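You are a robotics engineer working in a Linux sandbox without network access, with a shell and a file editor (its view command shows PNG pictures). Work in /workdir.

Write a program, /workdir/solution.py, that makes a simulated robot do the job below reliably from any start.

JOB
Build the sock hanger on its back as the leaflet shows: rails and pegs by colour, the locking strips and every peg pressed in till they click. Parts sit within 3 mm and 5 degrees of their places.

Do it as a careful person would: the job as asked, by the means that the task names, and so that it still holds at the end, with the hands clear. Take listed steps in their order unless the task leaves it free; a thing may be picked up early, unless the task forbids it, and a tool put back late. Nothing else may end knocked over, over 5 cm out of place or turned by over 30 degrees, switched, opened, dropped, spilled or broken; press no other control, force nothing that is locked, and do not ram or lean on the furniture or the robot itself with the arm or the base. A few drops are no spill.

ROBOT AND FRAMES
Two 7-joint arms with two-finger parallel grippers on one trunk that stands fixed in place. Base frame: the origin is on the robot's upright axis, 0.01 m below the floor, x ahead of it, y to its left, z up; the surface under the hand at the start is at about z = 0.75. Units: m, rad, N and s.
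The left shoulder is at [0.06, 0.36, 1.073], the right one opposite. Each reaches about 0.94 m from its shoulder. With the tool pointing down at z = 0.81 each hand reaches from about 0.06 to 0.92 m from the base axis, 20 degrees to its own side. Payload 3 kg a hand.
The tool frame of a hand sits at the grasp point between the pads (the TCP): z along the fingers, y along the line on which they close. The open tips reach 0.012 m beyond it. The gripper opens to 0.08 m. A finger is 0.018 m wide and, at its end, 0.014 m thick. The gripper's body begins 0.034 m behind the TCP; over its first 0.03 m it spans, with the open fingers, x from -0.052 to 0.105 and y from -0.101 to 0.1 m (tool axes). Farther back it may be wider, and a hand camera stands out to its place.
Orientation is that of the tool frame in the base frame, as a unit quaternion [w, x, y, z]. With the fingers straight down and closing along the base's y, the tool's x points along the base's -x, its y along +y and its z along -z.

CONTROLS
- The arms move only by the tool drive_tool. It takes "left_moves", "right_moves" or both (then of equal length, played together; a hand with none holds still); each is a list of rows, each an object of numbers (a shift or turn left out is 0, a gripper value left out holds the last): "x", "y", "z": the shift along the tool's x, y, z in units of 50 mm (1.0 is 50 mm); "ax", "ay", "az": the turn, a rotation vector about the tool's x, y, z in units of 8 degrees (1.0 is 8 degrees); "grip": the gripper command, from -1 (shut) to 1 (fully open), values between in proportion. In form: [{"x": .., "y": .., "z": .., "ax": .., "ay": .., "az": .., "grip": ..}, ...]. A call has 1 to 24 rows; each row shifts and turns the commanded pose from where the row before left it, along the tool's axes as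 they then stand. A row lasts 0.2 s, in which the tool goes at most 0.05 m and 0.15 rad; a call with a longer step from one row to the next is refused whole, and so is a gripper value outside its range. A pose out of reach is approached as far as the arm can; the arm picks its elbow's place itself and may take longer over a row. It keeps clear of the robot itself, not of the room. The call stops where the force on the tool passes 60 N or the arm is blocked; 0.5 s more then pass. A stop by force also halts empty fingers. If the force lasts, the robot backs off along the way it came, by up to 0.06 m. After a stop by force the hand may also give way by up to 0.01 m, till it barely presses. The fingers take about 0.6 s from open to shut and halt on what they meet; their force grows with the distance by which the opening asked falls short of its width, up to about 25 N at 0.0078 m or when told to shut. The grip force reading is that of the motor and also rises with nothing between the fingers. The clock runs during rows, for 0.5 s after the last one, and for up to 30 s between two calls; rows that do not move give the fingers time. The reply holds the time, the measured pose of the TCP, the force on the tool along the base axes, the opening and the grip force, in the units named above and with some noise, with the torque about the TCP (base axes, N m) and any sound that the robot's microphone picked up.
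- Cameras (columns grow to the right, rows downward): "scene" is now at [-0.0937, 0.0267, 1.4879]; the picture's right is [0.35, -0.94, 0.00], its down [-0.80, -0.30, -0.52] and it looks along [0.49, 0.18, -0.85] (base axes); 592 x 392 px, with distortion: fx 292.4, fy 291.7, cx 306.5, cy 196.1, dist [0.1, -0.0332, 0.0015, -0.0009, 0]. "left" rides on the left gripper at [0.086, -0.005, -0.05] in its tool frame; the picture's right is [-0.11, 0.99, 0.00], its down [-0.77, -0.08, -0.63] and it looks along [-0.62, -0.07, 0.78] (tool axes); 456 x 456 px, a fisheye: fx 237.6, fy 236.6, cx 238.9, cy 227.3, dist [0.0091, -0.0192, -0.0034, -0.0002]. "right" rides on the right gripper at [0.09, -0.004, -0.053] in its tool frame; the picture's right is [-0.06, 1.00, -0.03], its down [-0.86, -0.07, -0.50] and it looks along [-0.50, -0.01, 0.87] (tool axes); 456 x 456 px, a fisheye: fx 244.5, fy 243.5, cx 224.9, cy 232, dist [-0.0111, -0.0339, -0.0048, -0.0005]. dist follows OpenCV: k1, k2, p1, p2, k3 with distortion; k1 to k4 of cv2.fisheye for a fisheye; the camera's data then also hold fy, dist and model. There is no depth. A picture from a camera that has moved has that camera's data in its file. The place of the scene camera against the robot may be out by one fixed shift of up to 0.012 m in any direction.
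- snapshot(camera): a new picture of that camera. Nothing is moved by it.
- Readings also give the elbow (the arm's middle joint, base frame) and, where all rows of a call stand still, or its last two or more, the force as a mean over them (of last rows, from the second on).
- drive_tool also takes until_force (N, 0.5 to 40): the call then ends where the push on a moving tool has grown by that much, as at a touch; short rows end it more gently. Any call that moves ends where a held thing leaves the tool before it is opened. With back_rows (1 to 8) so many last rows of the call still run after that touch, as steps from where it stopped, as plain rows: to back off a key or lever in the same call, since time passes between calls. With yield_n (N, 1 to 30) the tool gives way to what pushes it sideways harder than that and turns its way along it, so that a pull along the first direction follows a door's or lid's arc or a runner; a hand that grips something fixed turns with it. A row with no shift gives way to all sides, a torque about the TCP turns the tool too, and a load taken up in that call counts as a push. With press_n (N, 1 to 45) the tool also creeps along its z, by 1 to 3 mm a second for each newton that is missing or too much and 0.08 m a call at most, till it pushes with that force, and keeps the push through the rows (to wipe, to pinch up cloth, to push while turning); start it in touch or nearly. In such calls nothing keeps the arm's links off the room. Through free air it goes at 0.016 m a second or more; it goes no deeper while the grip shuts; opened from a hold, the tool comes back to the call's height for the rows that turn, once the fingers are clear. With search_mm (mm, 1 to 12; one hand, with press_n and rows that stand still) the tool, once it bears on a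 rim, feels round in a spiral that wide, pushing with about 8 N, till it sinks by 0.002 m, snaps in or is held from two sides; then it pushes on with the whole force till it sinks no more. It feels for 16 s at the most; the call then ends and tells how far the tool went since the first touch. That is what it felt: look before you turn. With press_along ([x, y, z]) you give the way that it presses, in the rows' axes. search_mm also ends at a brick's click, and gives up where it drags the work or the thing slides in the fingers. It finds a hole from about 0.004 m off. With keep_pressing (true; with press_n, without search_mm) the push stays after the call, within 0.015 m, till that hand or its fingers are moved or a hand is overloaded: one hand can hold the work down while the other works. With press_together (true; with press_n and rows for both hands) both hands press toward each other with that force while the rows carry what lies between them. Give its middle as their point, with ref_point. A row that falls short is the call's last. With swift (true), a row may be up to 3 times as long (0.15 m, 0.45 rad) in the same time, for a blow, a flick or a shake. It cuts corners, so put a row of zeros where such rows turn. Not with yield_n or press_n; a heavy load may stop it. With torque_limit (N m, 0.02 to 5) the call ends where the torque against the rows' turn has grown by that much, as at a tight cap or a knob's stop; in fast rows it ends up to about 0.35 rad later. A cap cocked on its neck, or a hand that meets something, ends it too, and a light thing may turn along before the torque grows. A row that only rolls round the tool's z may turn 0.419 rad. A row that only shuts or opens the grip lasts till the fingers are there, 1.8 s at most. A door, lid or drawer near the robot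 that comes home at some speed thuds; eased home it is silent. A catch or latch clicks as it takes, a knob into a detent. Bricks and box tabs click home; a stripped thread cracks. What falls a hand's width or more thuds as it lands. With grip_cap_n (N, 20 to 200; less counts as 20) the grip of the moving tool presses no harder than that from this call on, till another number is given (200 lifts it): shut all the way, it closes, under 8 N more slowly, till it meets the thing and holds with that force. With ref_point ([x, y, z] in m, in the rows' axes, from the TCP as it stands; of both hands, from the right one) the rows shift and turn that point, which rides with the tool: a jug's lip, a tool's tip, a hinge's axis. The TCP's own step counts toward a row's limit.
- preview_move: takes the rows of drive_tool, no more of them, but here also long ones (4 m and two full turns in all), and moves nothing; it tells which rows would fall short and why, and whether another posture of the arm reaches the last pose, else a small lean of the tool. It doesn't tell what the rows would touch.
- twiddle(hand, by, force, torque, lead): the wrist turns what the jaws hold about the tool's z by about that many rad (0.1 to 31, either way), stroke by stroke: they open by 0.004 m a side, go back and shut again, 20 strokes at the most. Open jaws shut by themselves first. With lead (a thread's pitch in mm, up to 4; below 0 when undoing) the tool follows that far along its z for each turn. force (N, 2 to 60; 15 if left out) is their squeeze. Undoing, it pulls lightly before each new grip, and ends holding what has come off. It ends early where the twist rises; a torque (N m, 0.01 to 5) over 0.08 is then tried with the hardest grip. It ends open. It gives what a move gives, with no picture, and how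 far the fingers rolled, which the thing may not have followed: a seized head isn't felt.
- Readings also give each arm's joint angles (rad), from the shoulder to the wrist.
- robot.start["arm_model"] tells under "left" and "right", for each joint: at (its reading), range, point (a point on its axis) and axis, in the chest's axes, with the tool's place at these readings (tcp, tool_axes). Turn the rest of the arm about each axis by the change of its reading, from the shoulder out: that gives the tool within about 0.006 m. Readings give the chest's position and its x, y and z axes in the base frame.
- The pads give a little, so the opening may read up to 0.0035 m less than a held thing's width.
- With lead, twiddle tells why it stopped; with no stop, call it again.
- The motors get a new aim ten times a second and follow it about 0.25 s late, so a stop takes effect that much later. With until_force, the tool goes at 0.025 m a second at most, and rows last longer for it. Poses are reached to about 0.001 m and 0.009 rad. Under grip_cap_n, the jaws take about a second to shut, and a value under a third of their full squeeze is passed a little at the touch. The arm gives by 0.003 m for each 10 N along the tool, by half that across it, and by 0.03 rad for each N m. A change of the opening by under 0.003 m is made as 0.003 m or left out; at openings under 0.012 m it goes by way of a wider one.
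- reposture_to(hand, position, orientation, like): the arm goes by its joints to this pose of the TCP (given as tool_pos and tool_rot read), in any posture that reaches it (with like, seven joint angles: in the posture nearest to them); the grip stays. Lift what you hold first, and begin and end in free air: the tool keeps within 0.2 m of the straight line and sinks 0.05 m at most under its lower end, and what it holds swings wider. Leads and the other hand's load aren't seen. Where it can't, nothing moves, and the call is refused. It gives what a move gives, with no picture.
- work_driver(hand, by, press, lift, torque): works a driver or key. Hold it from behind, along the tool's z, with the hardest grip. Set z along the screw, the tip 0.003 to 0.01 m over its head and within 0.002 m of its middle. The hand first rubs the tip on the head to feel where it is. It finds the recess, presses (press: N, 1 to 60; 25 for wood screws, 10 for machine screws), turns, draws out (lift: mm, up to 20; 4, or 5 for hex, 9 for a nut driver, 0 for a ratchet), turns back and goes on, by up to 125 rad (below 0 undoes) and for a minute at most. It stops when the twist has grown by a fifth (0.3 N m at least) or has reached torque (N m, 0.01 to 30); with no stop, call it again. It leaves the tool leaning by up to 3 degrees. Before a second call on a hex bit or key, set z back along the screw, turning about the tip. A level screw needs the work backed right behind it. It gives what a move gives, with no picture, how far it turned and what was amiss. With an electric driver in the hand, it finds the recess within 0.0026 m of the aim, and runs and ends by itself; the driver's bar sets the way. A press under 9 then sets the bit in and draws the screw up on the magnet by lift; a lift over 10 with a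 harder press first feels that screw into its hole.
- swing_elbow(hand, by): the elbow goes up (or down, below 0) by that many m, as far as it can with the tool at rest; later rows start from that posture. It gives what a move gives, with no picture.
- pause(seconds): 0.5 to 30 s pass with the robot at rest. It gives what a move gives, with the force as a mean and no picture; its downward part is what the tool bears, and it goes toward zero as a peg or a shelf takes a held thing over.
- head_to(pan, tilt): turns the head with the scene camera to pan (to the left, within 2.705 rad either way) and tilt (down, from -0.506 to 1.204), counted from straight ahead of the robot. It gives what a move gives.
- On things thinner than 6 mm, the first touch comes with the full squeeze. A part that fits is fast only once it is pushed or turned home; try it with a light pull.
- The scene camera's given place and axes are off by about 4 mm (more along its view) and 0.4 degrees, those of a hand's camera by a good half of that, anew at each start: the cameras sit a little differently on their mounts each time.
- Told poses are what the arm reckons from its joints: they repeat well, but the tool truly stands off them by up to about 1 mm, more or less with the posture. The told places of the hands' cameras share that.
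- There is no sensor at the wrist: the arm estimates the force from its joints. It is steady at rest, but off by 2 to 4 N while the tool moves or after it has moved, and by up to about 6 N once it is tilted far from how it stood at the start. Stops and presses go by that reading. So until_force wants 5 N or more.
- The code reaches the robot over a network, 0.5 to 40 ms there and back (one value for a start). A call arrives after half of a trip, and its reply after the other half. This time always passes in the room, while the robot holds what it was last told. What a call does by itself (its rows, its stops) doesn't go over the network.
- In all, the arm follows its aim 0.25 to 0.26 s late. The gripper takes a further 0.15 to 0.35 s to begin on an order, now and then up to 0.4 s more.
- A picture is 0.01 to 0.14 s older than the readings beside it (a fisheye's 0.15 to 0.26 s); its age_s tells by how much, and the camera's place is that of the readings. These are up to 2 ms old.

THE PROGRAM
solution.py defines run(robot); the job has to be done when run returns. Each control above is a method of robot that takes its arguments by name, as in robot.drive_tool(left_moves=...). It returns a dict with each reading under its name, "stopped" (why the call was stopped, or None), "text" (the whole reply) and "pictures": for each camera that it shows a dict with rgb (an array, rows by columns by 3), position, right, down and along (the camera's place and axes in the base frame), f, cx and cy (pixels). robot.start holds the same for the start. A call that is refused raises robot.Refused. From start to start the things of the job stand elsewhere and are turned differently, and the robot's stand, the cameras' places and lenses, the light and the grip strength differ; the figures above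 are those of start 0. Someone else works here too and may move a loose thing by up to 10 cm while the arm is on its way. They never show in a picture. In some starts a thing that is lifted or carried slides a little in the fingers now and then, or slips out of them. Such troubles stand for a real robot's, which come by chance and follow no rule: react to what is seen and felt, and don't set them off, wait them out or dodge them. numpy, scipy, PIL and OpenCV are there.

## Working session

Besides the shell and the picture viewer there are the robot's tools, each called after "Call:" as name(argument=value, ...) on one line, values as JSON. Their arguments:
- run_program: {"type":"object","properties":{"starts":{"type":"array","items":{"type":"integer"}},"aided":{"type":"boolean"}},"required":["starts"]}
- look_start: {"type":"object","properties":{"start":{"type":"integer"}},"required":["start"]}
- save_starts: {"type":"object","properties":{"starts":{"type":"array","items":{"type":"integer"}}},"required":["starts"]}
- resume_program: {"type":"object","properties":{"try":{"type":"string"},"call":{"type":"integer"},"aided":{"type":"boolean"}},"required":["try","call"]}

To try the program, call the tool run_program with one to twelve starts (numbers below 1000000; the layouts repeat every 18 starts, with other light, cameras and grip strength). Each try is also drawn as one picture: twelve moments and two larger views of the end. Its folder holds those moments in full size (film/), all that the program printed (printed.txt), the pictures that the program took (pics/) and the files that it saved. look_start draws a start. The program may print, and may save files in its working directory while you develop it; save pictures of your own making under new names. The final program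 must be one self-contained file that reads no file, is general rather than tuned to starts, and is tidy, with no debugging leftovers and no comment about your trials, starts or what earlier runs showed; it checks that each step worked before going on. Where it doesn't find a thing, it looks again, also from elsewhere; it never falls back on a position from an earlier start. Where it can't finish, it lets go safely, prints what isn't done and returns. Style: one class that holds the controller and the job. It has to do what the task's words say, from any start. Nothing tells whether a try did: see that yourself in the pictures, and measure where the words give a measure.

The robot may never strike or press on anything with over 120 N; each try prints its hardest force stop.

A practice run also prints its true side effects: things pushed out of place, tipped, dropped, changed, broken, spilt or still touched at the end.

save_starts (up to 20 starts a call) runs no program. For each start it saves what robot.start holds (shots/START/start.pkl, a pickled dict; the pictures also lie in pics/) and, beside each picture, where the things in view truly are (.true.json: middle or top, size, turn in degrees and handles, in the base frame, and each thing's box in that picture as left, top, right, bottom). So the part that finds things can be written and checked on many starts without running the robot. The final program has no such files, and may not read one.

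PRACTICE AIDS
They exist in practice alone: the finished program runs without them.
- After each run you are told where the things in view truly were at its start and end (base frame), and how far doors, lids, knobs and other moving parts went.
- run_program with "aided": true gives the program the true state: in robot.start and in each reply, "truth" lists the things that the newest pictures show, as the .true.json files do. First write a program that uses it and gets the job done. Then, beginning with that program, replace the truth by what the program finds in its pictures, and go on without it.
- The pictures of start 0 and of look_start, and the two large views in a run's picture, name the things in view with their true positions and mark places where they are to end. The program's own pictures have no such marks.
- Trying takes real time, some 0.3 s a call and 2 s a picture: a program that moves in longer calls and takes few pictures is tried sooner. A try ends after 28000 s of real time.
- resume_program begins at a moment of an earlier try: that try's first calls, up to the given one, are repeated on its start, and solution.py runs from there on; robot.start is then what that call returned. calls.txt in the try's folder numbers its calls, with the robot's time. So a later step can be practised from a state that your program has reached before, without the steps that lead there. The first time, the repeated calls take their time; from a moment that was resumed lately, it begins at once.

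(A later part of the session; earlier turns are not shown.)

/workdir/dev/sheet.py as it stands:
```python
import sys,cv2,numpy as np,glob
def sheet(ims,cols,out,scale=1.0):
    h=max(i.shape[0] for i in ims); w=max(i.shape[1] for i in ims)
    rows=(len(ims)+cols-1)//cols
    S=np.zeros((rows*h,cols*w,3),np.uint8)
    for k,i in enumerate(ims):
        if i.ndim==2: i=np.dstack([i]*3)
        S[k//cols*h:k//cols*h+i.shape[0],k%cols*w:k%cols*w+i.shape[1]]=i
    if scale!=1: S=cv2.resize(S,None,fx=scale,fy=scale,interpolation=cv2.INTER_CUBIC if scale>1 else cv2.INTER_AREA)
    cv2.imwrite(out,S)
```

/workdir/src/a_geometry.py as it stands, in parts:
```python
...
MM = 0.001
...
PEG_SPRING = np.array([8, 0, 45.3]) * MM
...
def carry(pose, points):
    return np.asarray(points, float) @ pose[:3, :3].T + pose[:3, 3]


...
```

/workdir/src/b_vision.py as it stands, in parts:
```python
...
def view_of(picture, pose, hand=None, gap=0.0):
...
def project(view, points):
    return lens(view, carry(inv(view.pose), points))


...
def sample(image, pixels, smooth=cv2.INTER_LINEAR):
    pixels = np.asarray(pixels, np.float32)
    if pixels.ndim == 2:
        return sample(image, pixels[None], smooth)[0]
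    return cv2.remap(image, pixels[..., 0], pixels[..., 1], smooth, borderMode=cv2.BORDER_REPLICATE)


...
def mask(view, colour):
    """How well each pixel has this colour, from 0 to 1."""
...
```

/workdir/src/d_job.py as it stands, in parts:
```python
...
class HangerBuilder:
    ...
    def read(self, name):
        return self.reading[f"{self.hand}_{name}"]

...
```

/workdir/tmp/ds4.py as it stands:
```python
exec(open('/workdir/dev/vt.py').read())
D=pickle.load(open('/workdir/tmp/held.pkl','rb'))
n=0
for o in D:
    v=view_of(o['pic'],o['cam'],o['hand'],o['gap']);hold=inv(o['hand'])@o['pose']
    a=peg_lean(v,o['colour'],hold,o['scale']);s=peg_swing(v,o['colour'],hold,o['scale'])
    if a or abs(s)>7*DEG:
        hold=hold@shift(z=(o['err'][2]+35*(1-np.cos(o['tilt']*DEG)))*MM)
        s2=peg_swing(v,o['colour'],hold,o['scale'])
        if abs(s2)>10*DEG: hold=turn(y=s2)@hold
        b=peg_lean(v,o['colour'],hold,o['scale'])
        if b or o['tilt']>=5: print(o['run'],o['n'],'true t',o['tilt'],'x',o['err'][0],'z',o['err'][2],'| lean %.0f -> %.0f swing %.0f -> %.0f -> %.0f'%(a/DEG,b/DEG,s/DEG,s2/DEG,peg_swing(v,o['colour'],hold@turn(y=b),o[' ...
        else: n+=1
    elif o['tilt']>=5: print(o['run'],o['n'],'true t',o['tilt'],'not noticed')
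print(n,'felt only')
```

```bash
cd /workdir && for f in 1.5 2 2.5 3; do sed -i "s/np.minimum([0-9.]* \* sample(mask(view, colour), pixels), 1)/np.minimum($f * sample(mask(view, colour), pixels), 1)/" src/b_vision.py; python3 tmp/ds4.py > tmp/o_$f.txt; echo "== $f"; diff tmp/o1.txt tmp/o_$f.txt; done; cat dev/vt.py; wc -l tmp/o1.txt; cat tmp/o1.txt
```

```text
== 1.5
12c12
< 046_start169 1301 true t 16.0 x -8.3 z -1.4 | lean -18 -> -18 swing -1 -> -1 -> -0
---
> 046_start169 1301 true t 16.0 x -8.3 z -1.4 | lean 22 -> 22 swing -1 -> -1 -> -20
15c15
< 047_start177 434 true t 24.0 x 7.2 z 0.4 | lean 0 -> 0 swing -25 -> -21 -> 1
---
> 047_start177 434 true t 24.0 x 7.2 z 0.4 | lean 0 -> -6 swing -25 -> -21 -> 0
20c20
< 053_start203 331 true t 11.0 x 7.2 z 1.2 | lean 20 -> 15 swing -4 -> -2 -> -1
---
> 053_start203 331 true t 11.0 x 7.2 z 1.2 | lean 19 -> 14 swing -4 -> -2 -> -1
27c27
< 055_start212 335 true t 6.0 not noticed
---
> 055_start212 335 true t 6.0 x 3.6 z -0.9 | lean 5 -> 0 swing -1 -> -2 -> -2
44c44
< 056_start220 353 true t 14.0 not noticed
---
> 056_start220 353 true t 14.0 x -8.8 z -0.7 | lean -14 -> -14 swing 2 -> 3 -> 2
== 2
12c12
< 046_start169 1301 true t 16.0 x -8.3 z -1.4 | lean -18 -> -18 swing -1 -> -1 -> -0
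---
> 046_start169 1301 true t 16.0 x -8.3 z -1.4 | lean 22 -> 22 swing -1 -> -1 -> -20
15c15
< 047_start177 434 true t 24.0 x 7.2 z 0.4 | lean 0 -> 0 swing -25 -> -21 -> 1
---
> 047_start177 434 true t 24.0 x 7.2 z 0.4 | lean 0 -> -6 swing -25 -> -21 -> 0
20,21c20,21
< 053_start203 331 true t 11.0 x 7.2 z 1.2 | lean 20 -> 15 swing -4 -> -2 -> -1
< 053_start205 586 true t 5.0 x -2.6 z 3.7 | lean 29 -> -7 swing -6 -> -2 -> -1
---
> 053_start203 331 true t 11.0 x 7.2 z 1.2 | lean 17 -> 14 swing -4 -> -2 -> -1
> 053_start205 586 true t 5.0 x -2.6 z 3.7 | lean 29 -> -6 swing -6 -> -2 -> -1
27c27
< 055_start212 335 true t 6.0 not noticed
---
> 055_start212 335 true t 6.0 x 3.6 z -0.9 | lean 5 -> 0 swing -1 -> -2 -> -2
40c40
< 056_start214 462 true t 13.0 x -8.3 z -1.6 | lean -14 -> -16 swing -0 -> -1 -> -0
---
> 056_start214 462 true t 13.0 x -8.3 z -1.6 | lean -15 -> -16 swing -0 -> -1 -> -0
44c44
< 056_start220 353 true t 14.0 not noticed
---
> 056_start220 353 true t 14.0 x -8.8 z -0.7 | lean -14 -> -14 swing 2 -> 3 -> 2
== 2.5
12c12
< 046_start169 1301 true t 16.0 x -8.3 z -1.4 | lean -18 -> -18 swing -1 -> -1 -> -0
---
> 046_start169 1301 true t 16.0 x -8.3 z -1.4 | lean 22 -> 22 swing -1 -> -1 -> -20
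15c15
< 047_start177 434 true t 24.0 x 7.2 z 0.4 | lean 0 -> 0 swing -25 -> -21 -> 1
---
> 047_start177 434 true t 24.0 x 7.2 z 0.4 | lean 0 -> -6 swing -25 -> -21 -> 0
20,21c20,21
< 053_start203 331 true t 11.0 x 7.2 z 1.2 | lean 20 -> 15 swing -4 -> -2 -> -1
< 053_start205 586 true t 5.0 x -2.6 z 3.7 | lean 29 -> -7 swing -6 -> -2 -> -1
---
> 053_start203 331 true t 11.0 x 7.2 z 1.2 | lean 17 -> 14 swing -4 -> -2 -> -1
> 053_start205 586 true t 5.0 x -2.6 z 3.7 | lean 29 -> -6 swing -6 -> -2 -> -1
27c27
< 055_start212 335 true t 6.0 not noticed
---
> 055_start212 335 true t 6.0 x 3.6 z -0.9 | lean 5 -> 0 swing -1 -> -2 -> -2
40c40
< 056_start214 462 true t 13.0 x -8.3 z -1.6 | lean -14 -> -16 swing -0 -> -1 -> -0
---
> 056_start214 462 true t 13.0 x -8.3 z -1.6 | lean -15 -> -16 swing -0 -> -1 -> -0
44c44
< 056_start220 353 true t 14.0 not noticed
---
> 056_start220 353 true t 14.0 x -8.8 z -0.7 | lean -14 -> -14 swing 2 -> 3 -> 2
== 3
12c12
< 046_start169 1301 true t 16.0 x -8.3 z -1.4 | lean -18 -> -18 swing -1 -> -1 -> -0
---
> 046_start169 1301 true t 16.0 x -8.3 z -1.4 | lean 22 -> 22 swing -1 -> -1 -> -20
15c15
< 047_start177 434 true t 24.0 x 7.2 z 0.4 | lean 0 -> 0 swing -25 -> -21 -> 1
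---
> 047_start177 434 true t 24.0 x 7.2 z 0.4 | lean 0 -> -6 swing -25 -> -21 -> 0
20,21c20,21
< 053_start203 331 true t 11.0 x 7.2 z 1.2 | lean 20 -> 15 swing -4 -> -2 -> -1
< 053_start205 586 true t 5.0 x -2.6 z 3.7 | lean 29 -> -7 swing -6 -> -2 -> -1
---
> 053_start203 331 true t 11.0 x 7.2 z 1.2 | lean 17 -> 14 swing -4 -> -2 -> -1
> 053_start205 586 true t 5.0 x -2.6 z 3.7 | lean 29 -> -6 swing -6 -> -2 -> -1
27c27
< 055_start212 335 true t 6.0 not noticed
---
> 055_start212 335 true t 6.0 x 3.6 z -0.9 | lean 5 -> 0 swing -1 -> -2 -> -2
29c29
< 055_start214 242 true t 17.0 x 10.5 z 15.8 | lean 30 -> 17 swing -26 -> -6 -> -4
---
> 055_start214 242 true t 17.0 x 10.5 z 15.8 | lean 30 -> 20 swing -26 -> -6 -> -4
40c40
< 056_start214 462 true t 13.0 x -8.3 z -1.6 | lean -14 -> -16 swing -0 -> -1 -> -0
---
> 056_start214 462 true t 13.0 x -8.3 z -1.6 | lean -15 -> -16 swing -0 -> -1 -> -0
44c44
< 056_start220 353 true t 14.0 not noticed
---
> 056_start220 353 true t 14.0 x -8.8 z -0.7 | lean -14 -> -14 swing 2 -> 3 -> 2
import sys,pickle,json,glob,time
sys.path.insert(0,'/workdir/dev'); sys.path.insert(0,'/workdir/tmp')
from sheet import sheet
for f in sorted(glob.glob('/workdir/src/*.py')): exec(compile(open(f).read(),f,'exec'))
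np.set_printoptions(precision=2,suppress=True,linewidth=200)
def six(p): return untwist(p)/spread(1,1,1,1,1,1)
def hand_of(r,h):
    q=r[h+'_tool_rot'];P=shift(*r[h+'_tool_pos']);P[:3,:3]=Rotation.from_quat(q[1:]+q[:1]).as_matrix();return P@TOOL_TO_HAND
def overlay(view,things,scale,k=2,solids=(),flip=True):
    im=cv2.resize(np.clip(view.rgb[...,::-1],0,255).astype(np.uint8),None,fx=k,fy=k,interpolation=cv2.INTER_CUBIC)
    for t,pose in things:
        own=[(pose,t.shape.boxes*scale)] if t.kind=='frame' else []
        P,u,n,kind=usable_edges(view,t.shape.edges,pose,scale,[*own,*solids],t.kind=='rail')
        if not len(P): continue
        off,hit=find_steps(view,t.colour,u,n,kind,2)
        for a,b,o,h in zip(u,n,off,hit):
            p=(a+.5)*k-.5
            col=(0,255,0) if h and abs(o)<.8 else (0,0,255)
            cv2.circle(im,tuple(np.int32(p+.5)),1,col,-1)
            if h: cv2.line(im,tuple(np.int32(p+.5)),tuple(np.int32(p+.5+b*o*k*5)),(255,0,255),1)
    return np.ascontiguousarray(im[::-1,::-1]) if flip else im
def shots(run):
    S=pickle.load(open(f'/workdir/runs/{run}/shots.pkl','rb'));V=[]
    for s in S:
        c=s['cam'];v=view_of(s['pic'],camera_pose(s['pic']),*(() if c=='scene' else (hand_of(s['reading'],c),s['reading'][c+'_finger_gap'])))
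        v.tag,v.cam,v.n,v.truth=s['tag'],c,s['n'],s['truth'];V.append(v)
    return V
def bgr(v):
    im=np.clip(v.rgb[...,::-1],0,255).astype(np.uint8)
    return np.ascontiguousarray(im if v.cam=='scene' else im[::-1,::-1])
def calibrated():
    from truth import truth
    for k,(run,s,q) in pickle.load(open('/workdir/tmp/cal2.pkl','rb')).items():
        V=shots(run)
        for v in V:
            if v.cam!='scene': v.pose=v.pose@q[v.cam].mount
        yield k,s,{h:q[h].pose for h in q},V,truth(k)
def job_of(run):
    j=HangerBuilder.__new__(HangerBuilder);j.__dict__.update(pickle.load(open(f'/workdir/runs/{run}/state.pkl','rb')))
    V=shots(run)
    for v in V: v.pose=v.pose@j.mounts[v.cam]
    for t in j.things: t.shape=SHAPES[t.kind]
    return j,V
70 tmp/o1.txt
036_start155 537 true t 5.0 not noticed
041_start164 519 true t 5.0 not noticed
041_start168 274 true t 9.0 x -4.0 z 1.0 | lean -17 -> -12 swing -2 -> 0 -> 1
043_start167 196 true t 17.0 x 5.9 z 0.2 | lean 0 -> 0 swing -20 -> -18 -> 0
046_start169 770 true t 5.0 not noticed
046_start169 951 true t 21.0 x 9.6 z -2.4 | lean 19 -> 19 swing 2 -> 2 -> -1
046_start169 974 true t 23.0 x 9.4 z 1.7 | lean 15 -> 20 swing -5 -> 0 -> -5
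046_start169 1032 true t 7.0 not noticed
046_start169 1212 true t 1.0 x -8.5 z 14.7 | lean -30 -> -16 swing -30 -> -16 -> 1
046_start169 1231 true t 15.0 x -8.3 z -2.0 | lean -16 -> -17 swing -0 -> -2 -> -0
046_start169 1282 true t 16.0 x -8.6 z -2.3 | lean -16 -> -17 swing 0 -> -0 -> 0
046_start169 1301 true t 16.0 x -8.3 z -1.4 | lean -18 -> -18 swing -1 -> -1 -> -0
047_start176 506 true t 22.0 x -4.9 z 0.5 | lean 0 -> 6 swing -21 -> -18 -> -0
047_start176 524 true t 5.0 x 0.2 z -4.5 | lean 7 -> 0 swing 1 -> -3 -> -3
047_start177 434 true t 24.0 x 7.2 z 0.4 | lean 0 -> 0 swing -25 -> -21 -> 1
048_start180 203 true t 6.0 x -3.5 z 0.3 | lean -6 -> 0 swing -2 -> -1 -> -1
048_start180 212 true t 5.0 x -2.8 z 1.3 | lean -7 -> 0 swing -3 -> -1 -> -1
048_start180 221 true t 6.0 x -4.3 z 0.7 | lean -12 -> -10 swing -4 -> -4 -> -3
048_start180 615 true t 6.0 not noticed
053_start203 331 true t 11.0 x 7.2 z 1.2 | lean 20 -> 15 swing -4 -> -2 -> -1
053_start205 586 true t 5.0 x -2.6 z 3.7 | lean 29 -> -7 swing -6 -> -2 -> -1
053_start207 504 true t 5.0 not noticed
055_start211 251 true t 9.0 x 3.4 z 0.3 | lean 8 -> 7 swing -1 -> -0 -> 0
055_start211 408 true t 5.0 x -1.0 z 6.3 | lean 22 -> 0 swing -7 -> 1 -> 1
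055_start211 418 true t 5.0 x -1.4 z 7.3 | lean 22 -> 0 swing -5 -> 4 -> 4
055_start211 438 true t 7.0 x -0.9 z 9.7 | lean 30 -> 0 swing -7 -> 5 -> 5
055_start212 335 true t 6.0 not noticed
055_start214 220 true t 9.0 x 4.8 z -0.1 | lean 12 -> 11 swing -2 -> -2 -> -1
055_start214 242 true t 17.0 x 10.5 z 15.8 | lean 30 -> 17 swing -26 -> -6 -> -4
055_start214 280 true t 18.0 x 11.0 z -1.2 | lean 15 -> 12 swing -4 -> -3 -> -2
055_start214 312 true t 18.0 x 10.7 z -1.8 | lean 15 -> 15 swing -4 -> -4 -> -3
055_start216 339 true t 14.0 x 9.5 z 1.0 | lean 21 -> 16 swing -3 -> -1 -> -0
056_start211 204 true t 14.0 x 7.5 z -1.5 | lean 14 -> 16 swing -2 -> -2 -> -0
056_start211 261 true t 9.0 x 4.7 z -0.8 | lean 9 -> 10 swing -2 -> -3 -> -2
056_start211 457 true t 7.0 x -5.1 z -0.9 | lean -7 -> -7 swing -1 -> -2 -> -2
056_start214 167 true t 12.0 x -7.3 z -0.9 | lean -12 -> -12 swing -2 -> -2 -> -1
056_start214 315 true t 13.0 x -8.9 z -1.6 | lean -15 -> -16 swing -0 -> -1 -> -0
056_start214 327 true t 5.0 not noticed
056_start214 414 true t 6.0 x -5.1 z -0.3 | lean -6 -> -6 swing -2 -> -2 -> -2
056_start214 462 true t 13.0 x -8.3 z -1.6 | lean -14 -> -16 swing -0 -> -1 -> -0
056_start214 558 true t 6.0 not noticed
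056_start220 230 true t 7.0 x 3.6 z 0.3 | lean 10 -> 9 swing -2 -> -1 -> -0
056_start220 264 true t 8.0 x -5.1 z -0.2 | lean -9 -> -9 swing -2 -> -1 -> -1
056_start220 353 true t 14.0 not noticed
056_start220 419 true t 37.0 not noticed
056_start220 436 true t 41.0 not noticed
056_start220 447 true t 58.0 x -16.5 z -12.5 | lean 0 -> 0 swing -35 -> -40 -> 7
056_start220 456 true t 60.0 x -17.4 z -13.3 | lean 0 -> 0 swing -29 -> -40 -> -40
056_start220 472 true t 61.0 x -17.2 z -16.1 | lean 0 -> 0 swing -40 -> -40 -> 21
056_start220 481 true t 61.0 x -17.5 z -16.0 | lean 0 -> 0 swing -40 -> -40 -> 20
056_start220 490 true t 63.0 x -17.0 z -15.6 | lean 0 -> 0 swing -40 -> -40 -> -40
056_start220 506 true t 62.0 x -16.9 z -15.9 | lean 0 -> 0 swing -40 -> -40 -> 40
056_start220 515 true t 63.0 x -16.5 z -16.6 | lean 0 -> 0 swing -40 -> -40 -> 40
056_start220 524 true t 63.0 x -16.4 z -15.8 | lean 0 -> 0 swing -40 -> -40 -> 30
056_start220 540 true t 63.0 x -16.8 z -16.8 | lean 0 -> 0 swing -40 -> -40 -> 30
056_start220 549 true t 63.0 x -16.3 z -17.0 | lean 0 -> 0 swing -40 -> -40 -> -40
056_start220 558 true t 63.0 x -17.1 z -16.4 | lean 0 -> 0 swing -40 -> -40 -> -40
056_start220 574 true t 63.0 x -17.1 z -15.9 | lean 0 -> 0 swing -40 -> -40 -> -40
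056_start220 582 true t 64.0 x -17.1 z -15.8 | lean 0 -> 0 swing -40 -> -40 -> -40
056_start220 591 true t 63.0 x -16.3 z -16.0 | lean 0 -> 0 swing -40 -> -40 -> -40
056_start220 687 true t 11.0 x -7.4 z -1.0 | lean -10 -> -10 swing 0 -> 0 -> -0
056_start221 187 true t 14.0 x -9.1 z -0.5 | lean -17 -> -16 swing -2 -> -2 -> -1
056_start221 198 true t 5.0 not noticed
056_start221 258 true t 6.0 x -3.0 z 0.2 | lean -6 -> -6 swing -1 -> -1 -> -1
056_start221 381 true t 12.0 x 7.9 z -0.7 | lean 13 -> 13 swing 2 -> 2 -> 1
056_start221 445 true t 13.0 x 8.4 z -1.2 | lean 12 -> 13 swing -1 -> -2 -> -1
056_start221 509 true t 7.0 x 5.4 z -0.4 | lean 12 -> 12 swing -1 -> -1 -> 1
056_start221 520 true t 5.0 not noticed
056_start221 555 true t 7.0 x -3.4 z 0.7 | lean -6 -> -7 swing 0 -> 2 -> 1
42 felt only
```

```bash
cd /workdir && cat src/a_geometry.py src/b_vision.py
```

```text
"""Builds the sock hanger: rails, then locking strips, then the pegs colour by colour.

Every thing is found by matching its outline in a top-down map of the pictures, and measured by
fitting the edges of its model. A held part and its seat are measured in one and the same picture.

Poses are 4 x 4 matrices in the base frame. A hand's frame sits at the TCP, with z toward the
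wrist, y along the closing line and x away from the camera. A part's frame has z up from its
underside and y across the two faces by which it is gripped. Sizes are those of a kit of scale 1.
"""
from contextlib import suppress
from itertools import product
from types import SimpleNamespace as Record

import cv2
import numpy as np
from numpy.linalg import inv, norm
from scipy.ndimage import gaussian_filter1d
from scipy.spatial.transform import Rotation

MM = 0.001
DEG = np.pi / 180

COLOURS = ("blue", "yellow", "green", "pink")  # in the order of the leaflet's steps
HUES = {  # middle and half width in degrees, least saturation
    "blue": (215, 28, 0.36), "yellow": (55, 14, 0.36), "green": (122, 42, 0.23),
    "pink": (334, 30, 0.14), "orange": (27, 15, 0.46), "wood": (33, 14, 0.22),
}

FRAME_HALF = (100 * MM, 140 * MM)
FRAME_TOP = 22 * MM
BEAM_X = 90 * MM
STUD_Y, STUD_HEIGHT = 72 * MM, 7 * MM
SLOT_Y = (108 * MM, 36 * MM, -36 * MM, -108 * MM)
SLOT_FLOOR = 8 * MM
RAIL = (186 * MM, 16 * MM, 13.6 * MM)
STRIP = (260 * MM, 20 * MM, 11.6 * MM)
HOLE_X = (52 * MM, 0.0, -52 * MM)
BLOCK = (160 * MM, 200 * MM, 16.3 * MM)
BLOCK_HOLES = tuple(product((-55 * MM, 0.0, 55 * MM), (-75 * MM, -25 * MM, 25 * MM, 75 * MM)))
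PEG = (20.4 * MM, 12 * MM, 71.2 * MM)
PEG_FLANK = np.array([(10.2, 15), (7.65, 43), (7.95, 58), (4, 71.2)]) * MM  # x and z
PEG_FOOT = np.array([(2.2, 0, 0), (7.5, 0, 9), (10.2, 0, 15)]) * MM  # corners of stem, collar and flank
PEG_SPRING = np.array([8, 0, 45.3]) * MM
STEM = 9 * MM
LEAFLET_WIDTH, LEAFLET_HEIGHT, LEAFLET_LEAN = 420 * MM, 297 * MM, 30 * DEG
TIN = (210 * MM, 210 * MM, 110 * MM)


# ---------------------------------------------------------------- poses

def shift(x=0.0, y=0.0, z=0.0):
    pose = np.eye(4)
    pose[:3, 3] = x, y, z
    return pose


def turn(x=0.0, y=0.0, z=0.0):
    pose = np.eye(4)
    pose[:3, :3] = cv2.Rodrigues(np.array([x, y, z], float))[0]
    return pose


def twist(six):
    return shift(*six[:3]) @ turn(*six[3:6])


def untwist(pose):
    return np.r_[pose[:3, 3], Rotation.from_matrix(pose[:3, :3]).as_rotvec()]


def carry(pose, points):
    return np.asarray(points, float) @ pose[:3, :3].T + pose[:3, 3]


def wrap(angle, period=2 * np.pi):
    return (angle + period / 2) % period - period / 2


def heading(pose):
    return np.arctan2(pose[1, 0] - pose[0, 1], pose[0, 0] + pose[1, 1])


def tilt(pose):
    return np.arccos(np.clip(pose[2, 2], -1, 1))


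def level(x, y, z, yaw):
    return shift(x, y, z) @ turn(z=yaw)


def raised(pose, by):
    return shift(z=by) @ pose


def at_height(pose, z):
    return raised(pose, z - pose[2, 3])


def apart(first, second):
    """The distance and the angle between two poses."""
    six = untwist(inv(first) @ second)
    return norm(six[:3]), norm(six[3:])


def close(first, second, distance, angle):
    return bool(np.all(np.array(apart(first, second)) < (distance, angle)))


def unit(vectors):
    return vectors / (norm(vectors, axis=-1, keepdims=True) + 1e-12)


def spread(x, y, z, about_x, about_y, about_z):
    """How far a pose may be off along and about its own axes, given in mm and degrees."""
    return np.array([x * MM, y * MM, z * MM, about_x * DEG, about_y * DEG, about_z * DEG])


UNTURNED = np.eye(4)
EITHER_WAY = UNTURNED, turn(z=np.pi)
TOOL_TO_HAND = turn(y=np.pi)


# ---------------------------------------------------------------- shapes
# A shape has boxes (lowest and highest corner), which hide what is behind them, a skin of points
# that the hands keep clear of, and edge samples.
# A sample has seven rows: point, tangent, normal and extent of either face, and (cue, 0, 0).
# Holes and dots are marks: they tell a bar's top from its other faces.

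OUTLINE, CREASE, HOLE, DOT = range(4)


def edge(start, end, face, other=None, step=3 * MM):
    start, end = np.array(start, float), np.array(end, float)
    length = norm(end - start)
    along = (end - start) / length
    other = other or (-np.array(face[0]), face[1])
    margin = min(2 * MM, length / 4)
    count = int(np.clip(length / step, 5, 40))
    return [[start + along * s, along, *face, *other, (OUTLINE, 0, 0)]
            for s in np.linspace(margin, length - margin, count)]


def ring(x, y, z, radius, cue, outward=2.5 * MM):
    samples = []
    for angle in np.arange(0, 360, 15) * DEG:
        out = np.array([np.cos(angle), np.sin(angle), 0])
        samples.append([(x, y, z) + out * radius, (-out[1], out[0], 0), (0, 0, 1), out * outward,
                        (0, 0, -1), out * outward, (cue, 0, 0)])
    return samples


def prism(outline, low, high, breadth, rims=(0, 1), skip=(), step=3 * MM):
    """The edges of an upright prism with a counter-clockwise outline."""
    corners = np.c_[np.array(outline, float), np.zeros(len(outline))]
    sides = np.roll(corners, -1, 0) - corners
    normals = unit(np.cross(sides, (0, 0, 1)))
    samples = []
    for i, (corner, side, normal) in enumerate(zip(corners, sides, normals)):
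        for rim in () if i in skip else rims:
            up = np.array([0, 0, 2 * rim - 1.0])
            start = corner + (0, 0, (low, high)[rim])
            samples += edge(start, start + side, (up, -normal * breadth),
                            (normal, -up * (high - low)), step)
        if len(rims) == 2:
            samples += edge(corner + (0, 0, low), corner + (0, 0, high), (normal, side),
                            (normals[i - 1], -sides[i - 1]), step)
    return samples


def rectangle(half_x, half_y, x=0.0, y=0.0):
    return [(x + i * half_x, y + j * half_y) for i, j in ((1, -1), (1, 1), (-1, 1), (-1, -1))]


def box(half_x, half_y, low, high, x=0.0, y=0.0):
    return (x - half_x, y - half_y, low), (x + half_x, y + half_y, high)


def box_corners(boxes):
    return np.array([corner for limits in boxes for corner in product(*limits.T)])


def box_tops(boxes, step=6 * MM):
    """Points spread over the top faces of the boxes."""
    points = []
    for low, high in boxes:
        xs, ys = (np.linspace(low[i], high[i], 2 + int((high[i] - low[i]) / step)) for i in (0, 1))
        points += product(xs, ys, [high[2]])
    return np.array(points)


def shape_of(samples, boxes, size, skin=None):
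    boxes, skin = np.array(boxes, float), box_tops(boxes) if skin is None else skin
    return Record(edges=np.array(samples, float), boxes=boxes, size=np.array(size), skin=skin,
                  hull=np.r_[skin, box_corners(boxes)], side=np.eye(4), righted=None)


def moved_edges(pose, samples):
    samples = np.array(samples, float)
    samples[:, :6] = samples[:, :6] @ pose[:3, :3].T
    samples[:, 0] += pose[:3, 3]
    return samples


def slab_shape(size, rings):
    half = size[0] / 2, size[1] / 2
    samples = prism(rectangle(*half), 0, size[2], min(size[1], 20 * MM))
    for x, y, radius, cue in rings:
        samples += ring(x, y, size[2], radius, cue)
    return shape_of(samples, [box(*half, 0, size[2])], size)


def frame_shape():
    (outer, end), inner, back, half = FRAME_HALF, 80 * MM, 93.6 * MM, 8.6 * MM
    beam = [(inner, -end), (outer, -end), (outer, end), (inner, end)]
    for y in SLOT_Y:
        beam += [(inner, y + half), (back, y + half), (back, y - half), (inner, y - half)]
    samples = prism(rectangle(9 * MM, 128 * MM), 0, 6 * MM, 18 * MM, rims=(1,), skip=(1, 3))
    boxes = [box(9 * MM, 128 * MM, 0, 6 * MM)]
    for side in (1, -1):
        samples += prism(side * np.array(beam), 0, FRAME_TOP, 10 * MM, rims=(1,))
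        samples += prism(rectangle(inner, 6 * MM, y=side * 134 * MM), 0, 12 * MM, 12 * MM,
                         rims=(1,), skip=(0, 2))
        for y in SLOT_Y:
            border = y + side * 12 * MM
            samples += edge((-7 * MM, border, 6 * MM), (7 * MM, border, 6 * MM),
                            ((0, 0, 1), (0, side * 6 * MM, 0)))
        boxes += [box(10 * MM, end, 0, FRAME_TOP, x=side * BEAM_X),
                  box(inner, 6 * MM, 0, 12 * MM, y=side * 134 * MM)]
        boxes += [box(3 * MM, 3 * MM, FRAME_TOP, FRAME_TOP + STUD_HEIGHT, side * BEAM_X, y)
                  for y in (STUD_Y, -STUD_Y)]
    return shape_of(samples, boxes, (2 * outer, 2 * end, FRAME_TOP))


def peg_shape():
    outline, half = np.r_[PEG_FLANK, PEG_FLANK[::-1] * (-1, 1)], PEG[1] / 2
    body = prism(outline, -half, half, 5 * MM, skip=(len(outline) - 1,), step=1.5 * MM)
    stem = prism(rectangle(2.2 * MM, 2.2 * MM), 0, STEM, 4 * MM)
    boxes = [box(9.5 * MM, half, STEM, 36 * MM), box(8 * MM, half, 36 * MM, 62 * MM),
             box(6 * MM, half, 62 * MM, PEG[2]), box(2.5 * MM, 2.5 * MM, 0, STEM)]
    return shape_of([*moved_edges(turn(x=np.pi / 2), body), *(row for row in stem if row[0][2] < STEM)], boxes, PEG)


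def leaflet_shape():
    """The sheet leans back from its foot line, which runs along y."""
    half = LEAFLET_HEIGHT / 2, LEAFLET_WIDTH / 2
    stand = shift(z=4.5 * MM) @ turn(y=LEAFLET_LEAN - np.pi / 2) @ shift(x=half[0])
    samples = moved_edges(stand, prism(rectangle(*half), -0.01 * MM, 0, 20 * MM, rims=(1,)))
    return shape_of(samples, [box(20 * MM, half[1], 0, 5 * MM, x=20 * MM)], (0, LEAFLET_WIDTH, 0),
                    carry(stand, box_tops([box(*half, 0, 0)], 9 * MM)))


def lying_shape(shape, quarters, righted, rest=UNTURNED):
    """The shape in a frame that has x along it and z up from the face on which it lies.

    `side` is that frame within the shape's own, `righted` the shape a quarter turn nearer to upright.
    """
    side = turn(y=-np.pi / 2 * (shape.size[2] > shape.size[0])) @ turn(x=quarters * np.pi / 2)
    size = abs(shape.size @ side[:3, :3])
    side = shift(z=shape.size[2] / 2) @ side @ shift(z=-size[2] / 2) @ rest
    lying = shape_of(moved_edges(inv(side), shape.edges), np.sort(carry(inv(side), shape.boxes), axis=1), size)
    lying.side, lying.righted = side, righted
    return lying


def righting(lying, scale):
    """The frame of the shape that is a quarter turn nearer to upright, within that of the lying one."""
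    return twist(untwist(inv(lying.side) @ lying.righted.side) * np.repeat((scale, 1), 3))


def ways_to_lie(kind):
    shape = SHAPES[kind]
    if kind == "peg":
        tapered_flank = shift(z=1.1 * MM) @ turn(y=-3 * DEG)
        return [lying_shape(shape, 0, shape, tapered_flank), lying_shape(shape, 1, shape)]
    sides = [lying_shape(shape, quarters, shape) for quarters in (1, -1)]
    return [shape, *sides, lying_shape(shape, 2, sides[0])]


def hand_boxes(gap):
    """Four boxes round the gripper's body, its camera and the wrist, then six round the fingers."""
    boxes = [box(24 * MM, 102 * MM, 34 * MM, 50 * MM), box(32 * MM, 104 * MM, 50 * MM, 130 * MM),
             box(79 * MM, 22 * MM, 34 * MM, 70 * MM, x=-26 * MM), box(50 * MM, 50 * MM, 130 * MM, 270 * MM)]
    for side in (1, -1):
        for thick, low, high in ((14, -12, 8), (20, 8, 15), (27, 15, 34)):
            boxes.append(box(10 * MM, thick * MM / 2, low * MM, high * MM,
                             y=side * (gap + thick * MM) / 2))
    return np.array(boxes)


SHAPES = {
    "frame": frame_shape(),
    "rail": slab_shape(RAIL, [(x, 0, 3.2 * MM, HOLE) for x in HOLE_X]),
    "strip": slab_shape(STRIP, [(x, 0, 5 * MM, DOT) for x in (STUD_Y, -STUD_Y)]),
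    "block": slab_shape(BLOCK, []),
    "peg": peg_shape(),
    "leaflet": leaflet_shape(),
    "tin": shape_of([], [box(TIN[0] * x, TIN[1] * y, 0, TIN[2])
                         for x, y in ((0.5, 0.2), (0.38, 0.38), (0.2, 0.5))], TIN),
}
LYING = {kind: ways_to_lie(kind) for kind in ("rail", "strip", "peg")}


def squared(hold, height):
    """A part's pose in the hand once the pads have centred it and turned it parallel to them."""
    along, across = unit(hold[:3, 0] * (1, 0, 1)), (0, np.sign(hold[1, 1]), 0)
    pose = shift(*carry(hold, (0, 0, height / 2)) * (1, 0, 1))
    pose[:3, :3] = np.c_[along, across, np.cross(along, across)]
    return pose @ shift(z=-height / 2)


def thing_of(kind, colour, number=""):
    """A thing on the table. Its base is the frame or the block, if it sits in one of them."""
    return Record(name=f"{colour} {kind} {number}".strip(), kind=kind, colour=colour, shape=SHAPES[kind],
                  pose=None, base=None, seat=None, done=False)


def hidden(eye, points, pose, boxes, slack=2 * MM):
    """Which points lie behind one of the boxes, seen from the eye. A box round the eye hides nothing."""
    back = inv(pose)
    eye = carry(back, eye)
    rays = carry(back, points) - eye + 1e-9
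    first, second = ((boxes[:, None, i] - eye) / rays for i in (0, 1))
    enter, leave = np.minimum(first, second).max(2), np.maximum(first, second).min(2)
    return ((enter < leave) & (enter > 0) & (enter < 1 - slack / norm(rays, axis=1))).any(0)


def box_distance(points, pose, boxes):
    """The least distance from the points to each box, below zero where a point is inside."""
    local, distances = pose[:3, :3].T @ (points - pose[:3, 3]).T, []
    for low, high in boxes[..., None]:
        beyond = np.maximum(low - local, local - high)
        depth = beyond.max(0).min(initial=1.0)
        distances.append(depth if depth < 0 else np.sqrt((np.maximum(beyond, 0) ** 2).sum(0).min(initial=1.0)))
    return np.array(distances)


# ---------------------------------------------------------------- pictures

def camera_pose(picture):
    """The camera's pose as the robot tells it."""
    left, _, right = np.linalg.svd(np.array([picture[k] for k in ("right", "down", "along")], float).T)
    pose = shift(*picture["position"])
    pose[:3, :3] = left @ right
    return pose


def balanced(rgb):
    """The picture with its colour cast removed, going by the dark grey table top."""
    rgb = rgb.astype(np.float32)
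    coarse = cv2.blur(rgb, (7, 7))[::4, ::4].reshape(-1, 3)
    top = coarse.max(1)
    grey = coarse[(top > 25) & (top < 125) & (top - coarse.min(1) < 0.3 * top)]
    if len(grey) < 200:
        return rgb
    return rgb / np.median(grey / grey.mean(1, keepdims=True), axis=0)


def view_of(picture, pose, hand=None, gap=0.0):
    rgb = balanced(np.asarray(picture["rgb"]))
    return Record(
        rgb=rgb, hsv=cv2.cvtColor(cv2.GaussianBlur(rgb, (0, 0), 0.7) / 255, cv2.COLOR_RGB2HSV),
        focal=np.array([picture["f"], picture.get("fy", picture["f"])], float),
        centre=np.array([picture["cx"], picture["cy"]], float),
        dist=np.r_[picture.get("dist", ()), np.zeros(5)], fisheye=picture.get("model") == "fisheye",
        pose=pose, hand=hand, gap=gap, masks={})


def lens(view, local):
    """The pixels of points given in the camera's frame."""
    k = view.dist
    if view.fisheye:
        radius = norm(local[:, :2], axis=1) + 1e-12
        angle = np.minimum(np.arctan2(radius, local[:, 2]), 1.35)
        bent = angle * np.polyval([k[3], k[2], k[1], k[0], 1], angle ** 2)
        return local[:, :2] * (bent / radius)[:, None] * view.focal + view.centre
    x, y = np.clip(local[:, :2] / np.maximum(local[:, 2:], 1e-6), -1.6, 1.6).T
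    square = x * x + y * y
    gain = np.polyval([k[4], k[1], k[0], 1], square)
    return np.c_[x * gain + 2 * k[2] * x * y + k[3] * (square + 2 * x * x),
                 y * gain + 2 * k[3] * x * y + k[2] * (square + 2 * y * y)] * view.focal + view.centre


def project(view, points):
    return lens(view, carry(inv(view.pose), points))


def in_sight(view, points, solids=()):
    """Which points are inside the picture and behind neither the hand nor one of the solids."""
    local = carry(inv(view.pose), points)
    pixels = lens(view, local)
    seen = ((pixels > 4) & (pixels < np.array(view.rgb.shape[1::-1]) - 5)).all(1)
    seen &= unit(local)[:, 2] > np.cos(58 * DEG)
    if view.hand is not None:
        solids = [(view.hand, hand_boxes(view.gap)), *solids]
    for pose, boxes in solids:
        seen[seen] = ~hidden(view.pose[:3, 3], points[seen], pose, boxes)
    return seen


def sample(image, pixels, smooth=cv2.INTER_LINEAR):
    pixels = np.asarray(pixels, np.float32)
    if pixels.ndim == 2:
        return sample(image, pixels[None], smooth)[0]
    return cv2.remap(image, pixels[..., 0], pixels[..., 1], smooth, borderMode=cv2.BORDER_REPLICATE)


def ramp(values, middle, width):
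    return np.clip((values - middle) / width + 0.5, 0, 1)


def mask(view, colour):
    """How well each pixel has this colour, from 0 to 1."""
    if colour not in view.masks:
        hue, saturation, value = cv2.split(view.hsv)
        if colour == "white":
            result = ramp(value * (1 - saturation), 0.52, 0.4) * ramp(-saturation, -0.3, 0.2)
        else:
            middle, half, least = HUES[colour]
            result = (ramp(-abs(wrap(hue - middle, 360)), -half, 8) * ramp(saturation, least, 0.14)
                      * ramp(saturation * value, 0.06, 0.05))
        view.masks[colour] = result.astype(np.float32)
    return view.masks[colour]


def blank_out(view, colour, points):
    """Leaves it open whether the part of the picture that the points span has this colour."""
    pixels = project(view, points[carry(inv(view.pose), points)[:, 2] > 0])
    if len(pixels) > 2:
        outline = [cv2.convexHull(np.int32(pixels))]
        cv2.polylines(cv2.fillPoly(mask(view, colour), outline, 0.5), outline, True, 0.5, 5)


# ---------------------------------------------------------------- finding things

CELL = 3 * MM
MAP_X, MAP_Y = np.arange(0.1, 1.1, CELL), np.arange(-0.8, 1.1, CELL)


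def top_map(views, colours, z, solids=(), neutral=()):
    """A map of the plane at height z: 1 where it has one of the colours, -1 where not.

    It is 0 where the plane is unseen or has a neutral colour.
    """
    grid = np.stack([*np.meshgrid(MAP_X, MAP_Y, indexing="ij"), np.full((len(MAP_X), len(MAP_Y)), z)], -1)
    points = grid.reshape(-1, 3)
    total, weights = 0.0, 1e-6
    for view in views:
        image, blank = (np.minimum(sum(mask(view, colour) for colour in some), 1) for some in (colours, neutral))
        weight = in_sight(view, points, solids) / norm(points - view.pose[:3, 3], axis=1) ** 4
        weight, pixels = weight.reshape(grid.shape[:2]), project(view, points).reshape(*grid.shape[:2], 2)
        total += weight * sample(np.float32((2 * image - 1) * (1 - blank)), pixels)
        weights += weight
    return (total / weights).astype(np.float32)


def footprint(boxes, yaw, half, grow=0.0):
    """The turned boxes from above, as a square piece of map round their origin."""
    image = np.zeros((2 * half + 1, 2 * half + 1), np.uint8)
    for low, high in boxes:
        outline = np.array(rectangle(*((high - low)[:2] / 2 + grow - CELL / 2), *(high + low)[:2] / 2))
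        cells = outline @ turn(z=yaw)[:2, :2].T / CELL + half
        cv2.fillConvexPoly(image, np.int32(np.round(cells[:, ::-1] * 16)), 1, shift=4)
    return image.astype(np.float32)


def matches(chart, boxes, count, upright=False):
    """The best places (score, x, y, yaw) where the map shows the boxes' footprint and nothing round it.

    An upright thing covers the map behind it too.
    """
    best, best_yaw = np.full(chart.shape, -1.0), np.zeros(chart.shape)
    half = int((norm(box_corners(boxes)[:, :2], axis=1).max() + 0.05) / CELL)
    outer = boxes - [(0, 0, 0), (30 * MM * upright, 0, 0)]
    for yaw in np.arange(-90, 90, 2.5) * DEG / (1 + upright):
        inside = footprint(boxes, yaw, half)
        around = np.maximum(footprint(outer, yaw, half, 18 * MM * (1 + upright))
                            - footprint(boxes, yaw, half, 6 * MM), 0)
        score = cv2.filter2D(chart, -1, (inside / inside.sum() - around / around.sum()) / 2,
                             borderType=cv2.BORDER_CONSTANT)
        best_yaw[score > best] = yaw
        best = np.maximum(best, score)
    found = []
    for _ in range(count):
        i, j = np.unravel_index(best.argmax(), best.shape)
        found.append((best[i, j], MAP_X[i], MAP_Y[j], best_yaw[i, j]))
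        local = np.stack(np.meshgrid(MAP_X - MAP_X[i], MAP_Y - MAP_Y[j], indexing="ij"), -1)
        local = abs(local @ turn(z=best_yaw[i, j])[:2, :2])
        best[(local < box_corners(boxes)[:, :2].max(0) + 10 * MM).all(2)] = -1
    return found


# ---------------------------------------------------------------- measuring things

def usable_edges(view, edges, pose, scale, solids, with_creases):
    """The samples that show as a clean step: points, pixels, inward normals and cues.

    Creases run between the top and a side, which may be too dark to show against the table.
    """
    points = edges[:, 0] * scale
    to_camera = inv(view.pose) @ pose
    pixels = lens(view, carry(to_camera, points))
    along = lens(view, carry(to_camera, points + edges[:, 1] * MM)) - pixels
    normals = unit(np.c_[-along[:, 1], along[:, 0]])
    to_eye = inv(to_camera)[:3, 3] - points
    front = np.array([(edges[:, i] * to_eye).sum(1) > 0 for i in (2, 4)])
    top = np.array([edges[:, i] @ pose[2, :3] > 0.9 for i in (2, 4)])
    width = np.array([((lens(view, carry(to_camera, points + edges[:, i] * scale)) - pixels) * normals).sum(1)
                      for i in (3, 5)])
    creases = with_creases & top.any(0) & (front & (abs(width) > 2)).all(0)
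    front = np.where(creases, top, front & (abs(width) > 0.3))
    cues, inward = np.where(creases, CREASE, edges[:, 6, 0]), np.where(front[0], width[0], width[1])
    keep = (front[0] != front[1]) & (abs(inward) > 2) & (front[0] | (cues < HOLE))
    keep[keep] = in_sight(view, carry(pose, points[keep]), solids)
    return points[keep], pixels[keep], (normals * np.sign(inward)[:, None])[keep], cues[keep]


def find_steps(view, colour, pixels, normals, cues, radius):
    """How far along each normal the picture steps into the colour, and whether it does at all."""
    pitch, span = 0.25, 7
    offsets = np.arange(-radius - 2 * span * pitch, radius + 2 * span * pitch + 1e-6, pitch)
    line = pixels[:, None] + offsets[None, :, None] * normals[:, None]
    aside = np.c_[-normals[:, 1], normals[:, 0]][:, None]
    rgb = sum(sample(view.rgb, line + k * aside, cv2.INTER_CUBIC) for k in (-1, 0, 1)) / 3
    shade = rgb.max(2)
    member = np.where(np.isin(cues, (CREASE, HOLE))[:, None], shade / (shade.max(1, keepdims=True) + 1),
                      sum(sample(mask(view, colour), line + k * aside) for k in (-1, 1)) / 2)
    slope = gaussian_filter1d(rgb, 2.5, axis=1, order=1, mode="nearest") / pitch
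    rise = np.roll(member, -span, 1) - np.roll(member, 2 * span - 3, 1)
    score = norm(slope, axis=2) * np.clip(rise, 0, 0.6) * (1 - 0.4 * (offsets / radius) ** 2)
    rows, at = np.arange(len(pixels)), np.where(abs(offsets) <= radius, score, -1).argmax(1)
    steep = (slope * unit(rgb[rows, at + span] - rgb[rows, at - span])[:, None]).sum(2)
    peak = np.where(abs(np.arange(len(offsets)) - at[:, None]) <= 5, steep, -1e9).argmax(1)
    before, top, after = (steep[rows, peak + k] for k in (-1, 0, 1))
    found = (top >= before) & (top >= after) & (top > 4) & (rise[rows, at] > 0.2)
    fine = np.clip(0.5 * (before - after) / (before - 2 * top + after - 1e-6), -1, 1)
    return offsets[peak] + pitch * fine, found


def fit(things, guess, views, scale, loose, solids=(), radii=(7, 4, 2.5, 2), camera_loose=()):
    """Fits the edges of things that move as one, from a guess at the pose of the first of them.

    The guess may be off by about `loose`. With camera_loose (six figures for the camera's mount,
    one for the scale) these are fitted too. `share` is the share of the edges that agree, and
    `support` that share for the motion in the plane that they confirm least. `marked` is above
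    zero where the holes or dots of a bar's top show. Pegs that ride along only hide things.
    """
    sigma = np.r_[loose, 0.25, camera_loose]
    state = np.zeros(14)
    places = [np.eye(4)] + [inv(things[0].pose) @ thing.pose for thing in things[1:]]

    def misses(values, seen):
        body, mount = guess @ twist(values), twist(values[7:13])
        return np.concatenate([
            ((lens(view, carry(inv(view.pose @ mount) @ body, points * (scale + values[13])))
              - target) * normals).sum(1) - values[6] for view, points, target, normals in seen])

    for radius in radii:
        pose, size = guess @ twist(state), scale + state[13]
        own = [(pose @ place, thing.shape.boxes * size) for thing, place in zip(things, places)]
        seen, found, marks = [], np.zeros(0, bool), np.zeros(0, bool)
        for view, (i, thing) in product(views, enumerate(things)):
            if i and thing.kind == "peg":
                continue
            moved = Record(**{**vars(view), "pose": view.pose @ twist(state[7:13])})
            others = own if thing.kind == "frame" else own[:i] + own[i + 1:]
            points, pixels, normals, cues = usable_edges(moved, thing.shape.edges, own[i][0], size,
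                                                         [*solids, *others], thing.kind in ("rail", "strip"))
            if len(points):
                offset, hit = find_steps(view, thing.colour, pixels, normals, cues, radius)
                target = pixels + offset[:, None] * normals
                keep = hit | (cues != CREASE)  # a crease shows only in some lights
                seen.append((view, carry(places[i], points[keep]) / size, target[keep], normals[keep]))
                found, marks = np.r_[found, hit[keep]], np.r_[marks, cues[keep] >= HOLE]
        if found.sum() < 12:
            return Record(pose=guess, support=0.0, share=0.0, marked=0.0, mount=np.eye(4), scale=scale)
        miss = misses(state, seen)
        slopes = np.array([(misses(state + 1e-3 * s * np.eye(14)[i], seen) - miss) * 1e3
                           for i, s in enumerate(sigma)]).T
        before = state[:len(sigma)] / sigma
        step = np.zeros(len(sigma))
        for tolerance in np.geomspace(radius / 2, max(0.35, radius / 8), 6):
            trust = found / (1 + ((miss + slopes @ step) / tolerance) ** 2) ** 1.5 / 0.6 ** 2
            step = -np.linalg.solve((slopes.T * trust) @ slopes + np.eye(len(sigma)),
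                                    slopes.T @ (trust * miss) + before)
        state[:len(sigma)] += step * sigma
    agrees = found & (abs(miss + slopes @ step) < 0.8)
    planar = unit(slopes[:, [0, 1, 5]] / sigma[[0, 1, 5]] * (1, 1, 4 / things[0].shape.size[:2].max()))
    whole, part = planar.T @ planar, planar[agrees].T @ planar[agrees]
    support = np.linalg.eigvals(np.linalg.solve(whole + 0.05 * np.eye(3), part)).real.min()
    return Record(pose=guess @ twist(state), mount=twist(state[7:13]), scale=scale + state[13], support=support,
                  share=agrees[~marks].mean(), marked=(agrees[marks] - 0.25).sum() / (marks.sum() + 12))


def merit(result):
    return result.share + result.support + result.marked


def peg_swing(view, colour, hold, scale):
    """Roughly the swing about the TCP that brings a held peg's tip to where the hand's camera sees it."""
    axis = project(view, carry(view.hand @ hold, np.outer(np.arange(45, -70, -0.25) * MM, (0, 0, 1))))
    hue, saturation, _ = sample(view.hsv, axis, cv2.INTER_NEAREST).T
    hue = wrap(hue - hue[0], 360)
    alike = (abs(hue - np.median(hue[:80])) < 11) & (saturation > 0.73 * np.median(saturation[:80]))
    tip = axis[np.cumsum(np.maximum(alike, sample(mask(view, colour), axis)) - 0.6).argmax()]
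    foot, down = np.r_[PEG_FOOT, PEG_FOOT * (-1, 1, 1)] * scale, unit(axis[-1] - axis[0])
    return min(np.arange(-40, 40, 0.25) * DEG, key=lambda swing: abs(
        ((project(view, carry(view.hand @ turn(y=swing) @ hold, foot)) - tip) @ down).max()))


def peg_lean(view, colour, hold, scale):
    """The turn about its tip that brings a held peg's spring to where the hand's camera sees it.

    The spring is a thin grey streak on the flank. Unless it plainly shows out of place, the turn is 0.
    """
    pose, spring = view.hand @ hold, PEG_SPRING * (-np.sign(hold[0, 0]), 1, 1) * scale
    along, across = np.arange(-30, 40, 0.5) * MM, np.linspace(-3, 3, 13) * MM
    flank = spring + [(0, y, z) for z, y in product(along, across)]
    pixels = project(view, carry(pose, flank)).reshape(len(along), len(across), 2)
    rgb, member = sample(view.rgb, pixels), np.minimum(3 * sample(mask(view, colour), pixels), 1)
    streak = np.minimum(*(norm(rgb[:, 4:9] - rgb[:, i:i + 5], axis=2) * member[:, i:i + 5] for i in (0, 8)))
    score = gaussian_filter1d(np.minimum(streak.max(1), 40), 5)
    if score.max() < 15 or abs(along[score.argmax()]) < 3.3 * MM:
        return 0.0
    return min(np.arange(-30, 30, 0.5) * DEG, key=lambda lean: norm(
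        project(view, carry(pose @ turn(y=lean), [spring])) - pixels[score.argmax(), 6]))
```

```bash
cd /workdir && cat > tmp/ds7.py <<'EOF'
exec(open('/workdir/dev/vt.py').read())
D=pickle.load(open('/workdir/tmp/held.pkl','rb'))
ims=[]
for o in D:
    if (o['run'],o['n']) in (('046_start169',1301),('056_start220',353),('046_start169',1282)):
        view=view_of(o['pic'],o['cam'],o['hand'],o['gap']);hold=inv(o['hand'])@o['pose'];scale=o['scale'];colour=o['colour']
        pose, spring = view.hand @ hold, PEG_SPRING * (-np.sign(hold[0, 0]), 1, 1) * scale
        along, across = np.arange(-30, 40, 0.5) * MM, np.linspace(-3, 3, 13) * MM
        flank = spring + [(0, y, z) for z, y in product(along, across)]
        pixels = project(view, carry(pose, flank)).reshape(len(along), len(across), 2)
        for f in (1,1.5,3):
            rgb, member = sample(view.rgb, pixels), np.minimum(f * sample(mask(view, colour), pixels), 1)
            streak = np.minimum(*(norm(rgb[:, 4:9] - rgb[:, i:i + 5], axis=2) * member[:, i:i + 5] for i in (0, 8)))
            score = gaussian_filter1d(np.minimum(streak.max(1), 40), 5)
            print(o['run'],o['n'],f,np.int32(score[::4]))
        x0,y0=np.int32(pixels.reshape(-1,2).mean(0))
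        im=np.clip(view.rgb[...,::-1],0,255).astype(np.uint8)[max(0,y0-70):y0+70,x0-40:x0+40]
        ims.append(cv2.resize(im,(400,700),interpolation=cv2.INTER_CUBIC))
cv2.imwrite('/workdir/tmp/a.png',np.hstack(ims))
EOF
python3 tmp/ds7.py
```

```text
046_start169 1282 1 [19 18 16 13  9  6  6  7  7  7  8  9 10 11 13 14 15 17 23 29 32 29 20 11  5  4  4  3  3  1  0  0  0  0  0]
046_start169 1282 1.5 [23 21 17 13  9  6  6  7  7  7  8  9 10 11 13 14 15 17 23 29 32 29 20 11  5  4  4  4  3  2  0  0  0  0  0]
046_start169 1282 3 [24 21 17 13  9  6  6  7  7  7  8  9 10 11 13 14 15 17 23 29 32 29 20 11  5  4  4  4  3  2  1  0  0  0  0]
046_start169 1301 1 [32 28 21 14 10  7  5  5  5  5  5  5  6  7  8 10 11 14 19 26 31 33 28 18 10  6  5  5  4  3  1  0  0  0  0]
046_start169 1301 1.5 [33 29 22 15 10  7  5  5  5  5  5  5  6  7  8 10 11 14 19 26 31 33 28 18 10  6  5  5  4  3  1  0  0  0  0]
046_start169 1301 3 [34 30 22 15 10  7  5  5  5  5  5  5  6  7  8 10 11 14 19 26 31 33 28 18 10  6  5  5  4  3  1  0  0  0  0]
056_start220 353 1 [ 1  1  1  1  1  1  2  5  8 10 10  8  5  2  1  1  1  1  1  1  1  1  1  2  2  2  1  0  0  0  0  0  0  0  0]
056_start220 353 1.5 [ 2  2  1  1  1  2  4  8 13 16 16 12  7  3  2  1  1  1  1  1  1  2  2  3  3  3  1  0  0  0  0  0  0  0  0]
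056_start220 353 3 [ 2  2  2  2  2  3  7 14 23 30 30 24 14  6  3  2  2  2  2  2  2  3  3  4  4  4  2  1  0  0  0  0  0  0  0]
```

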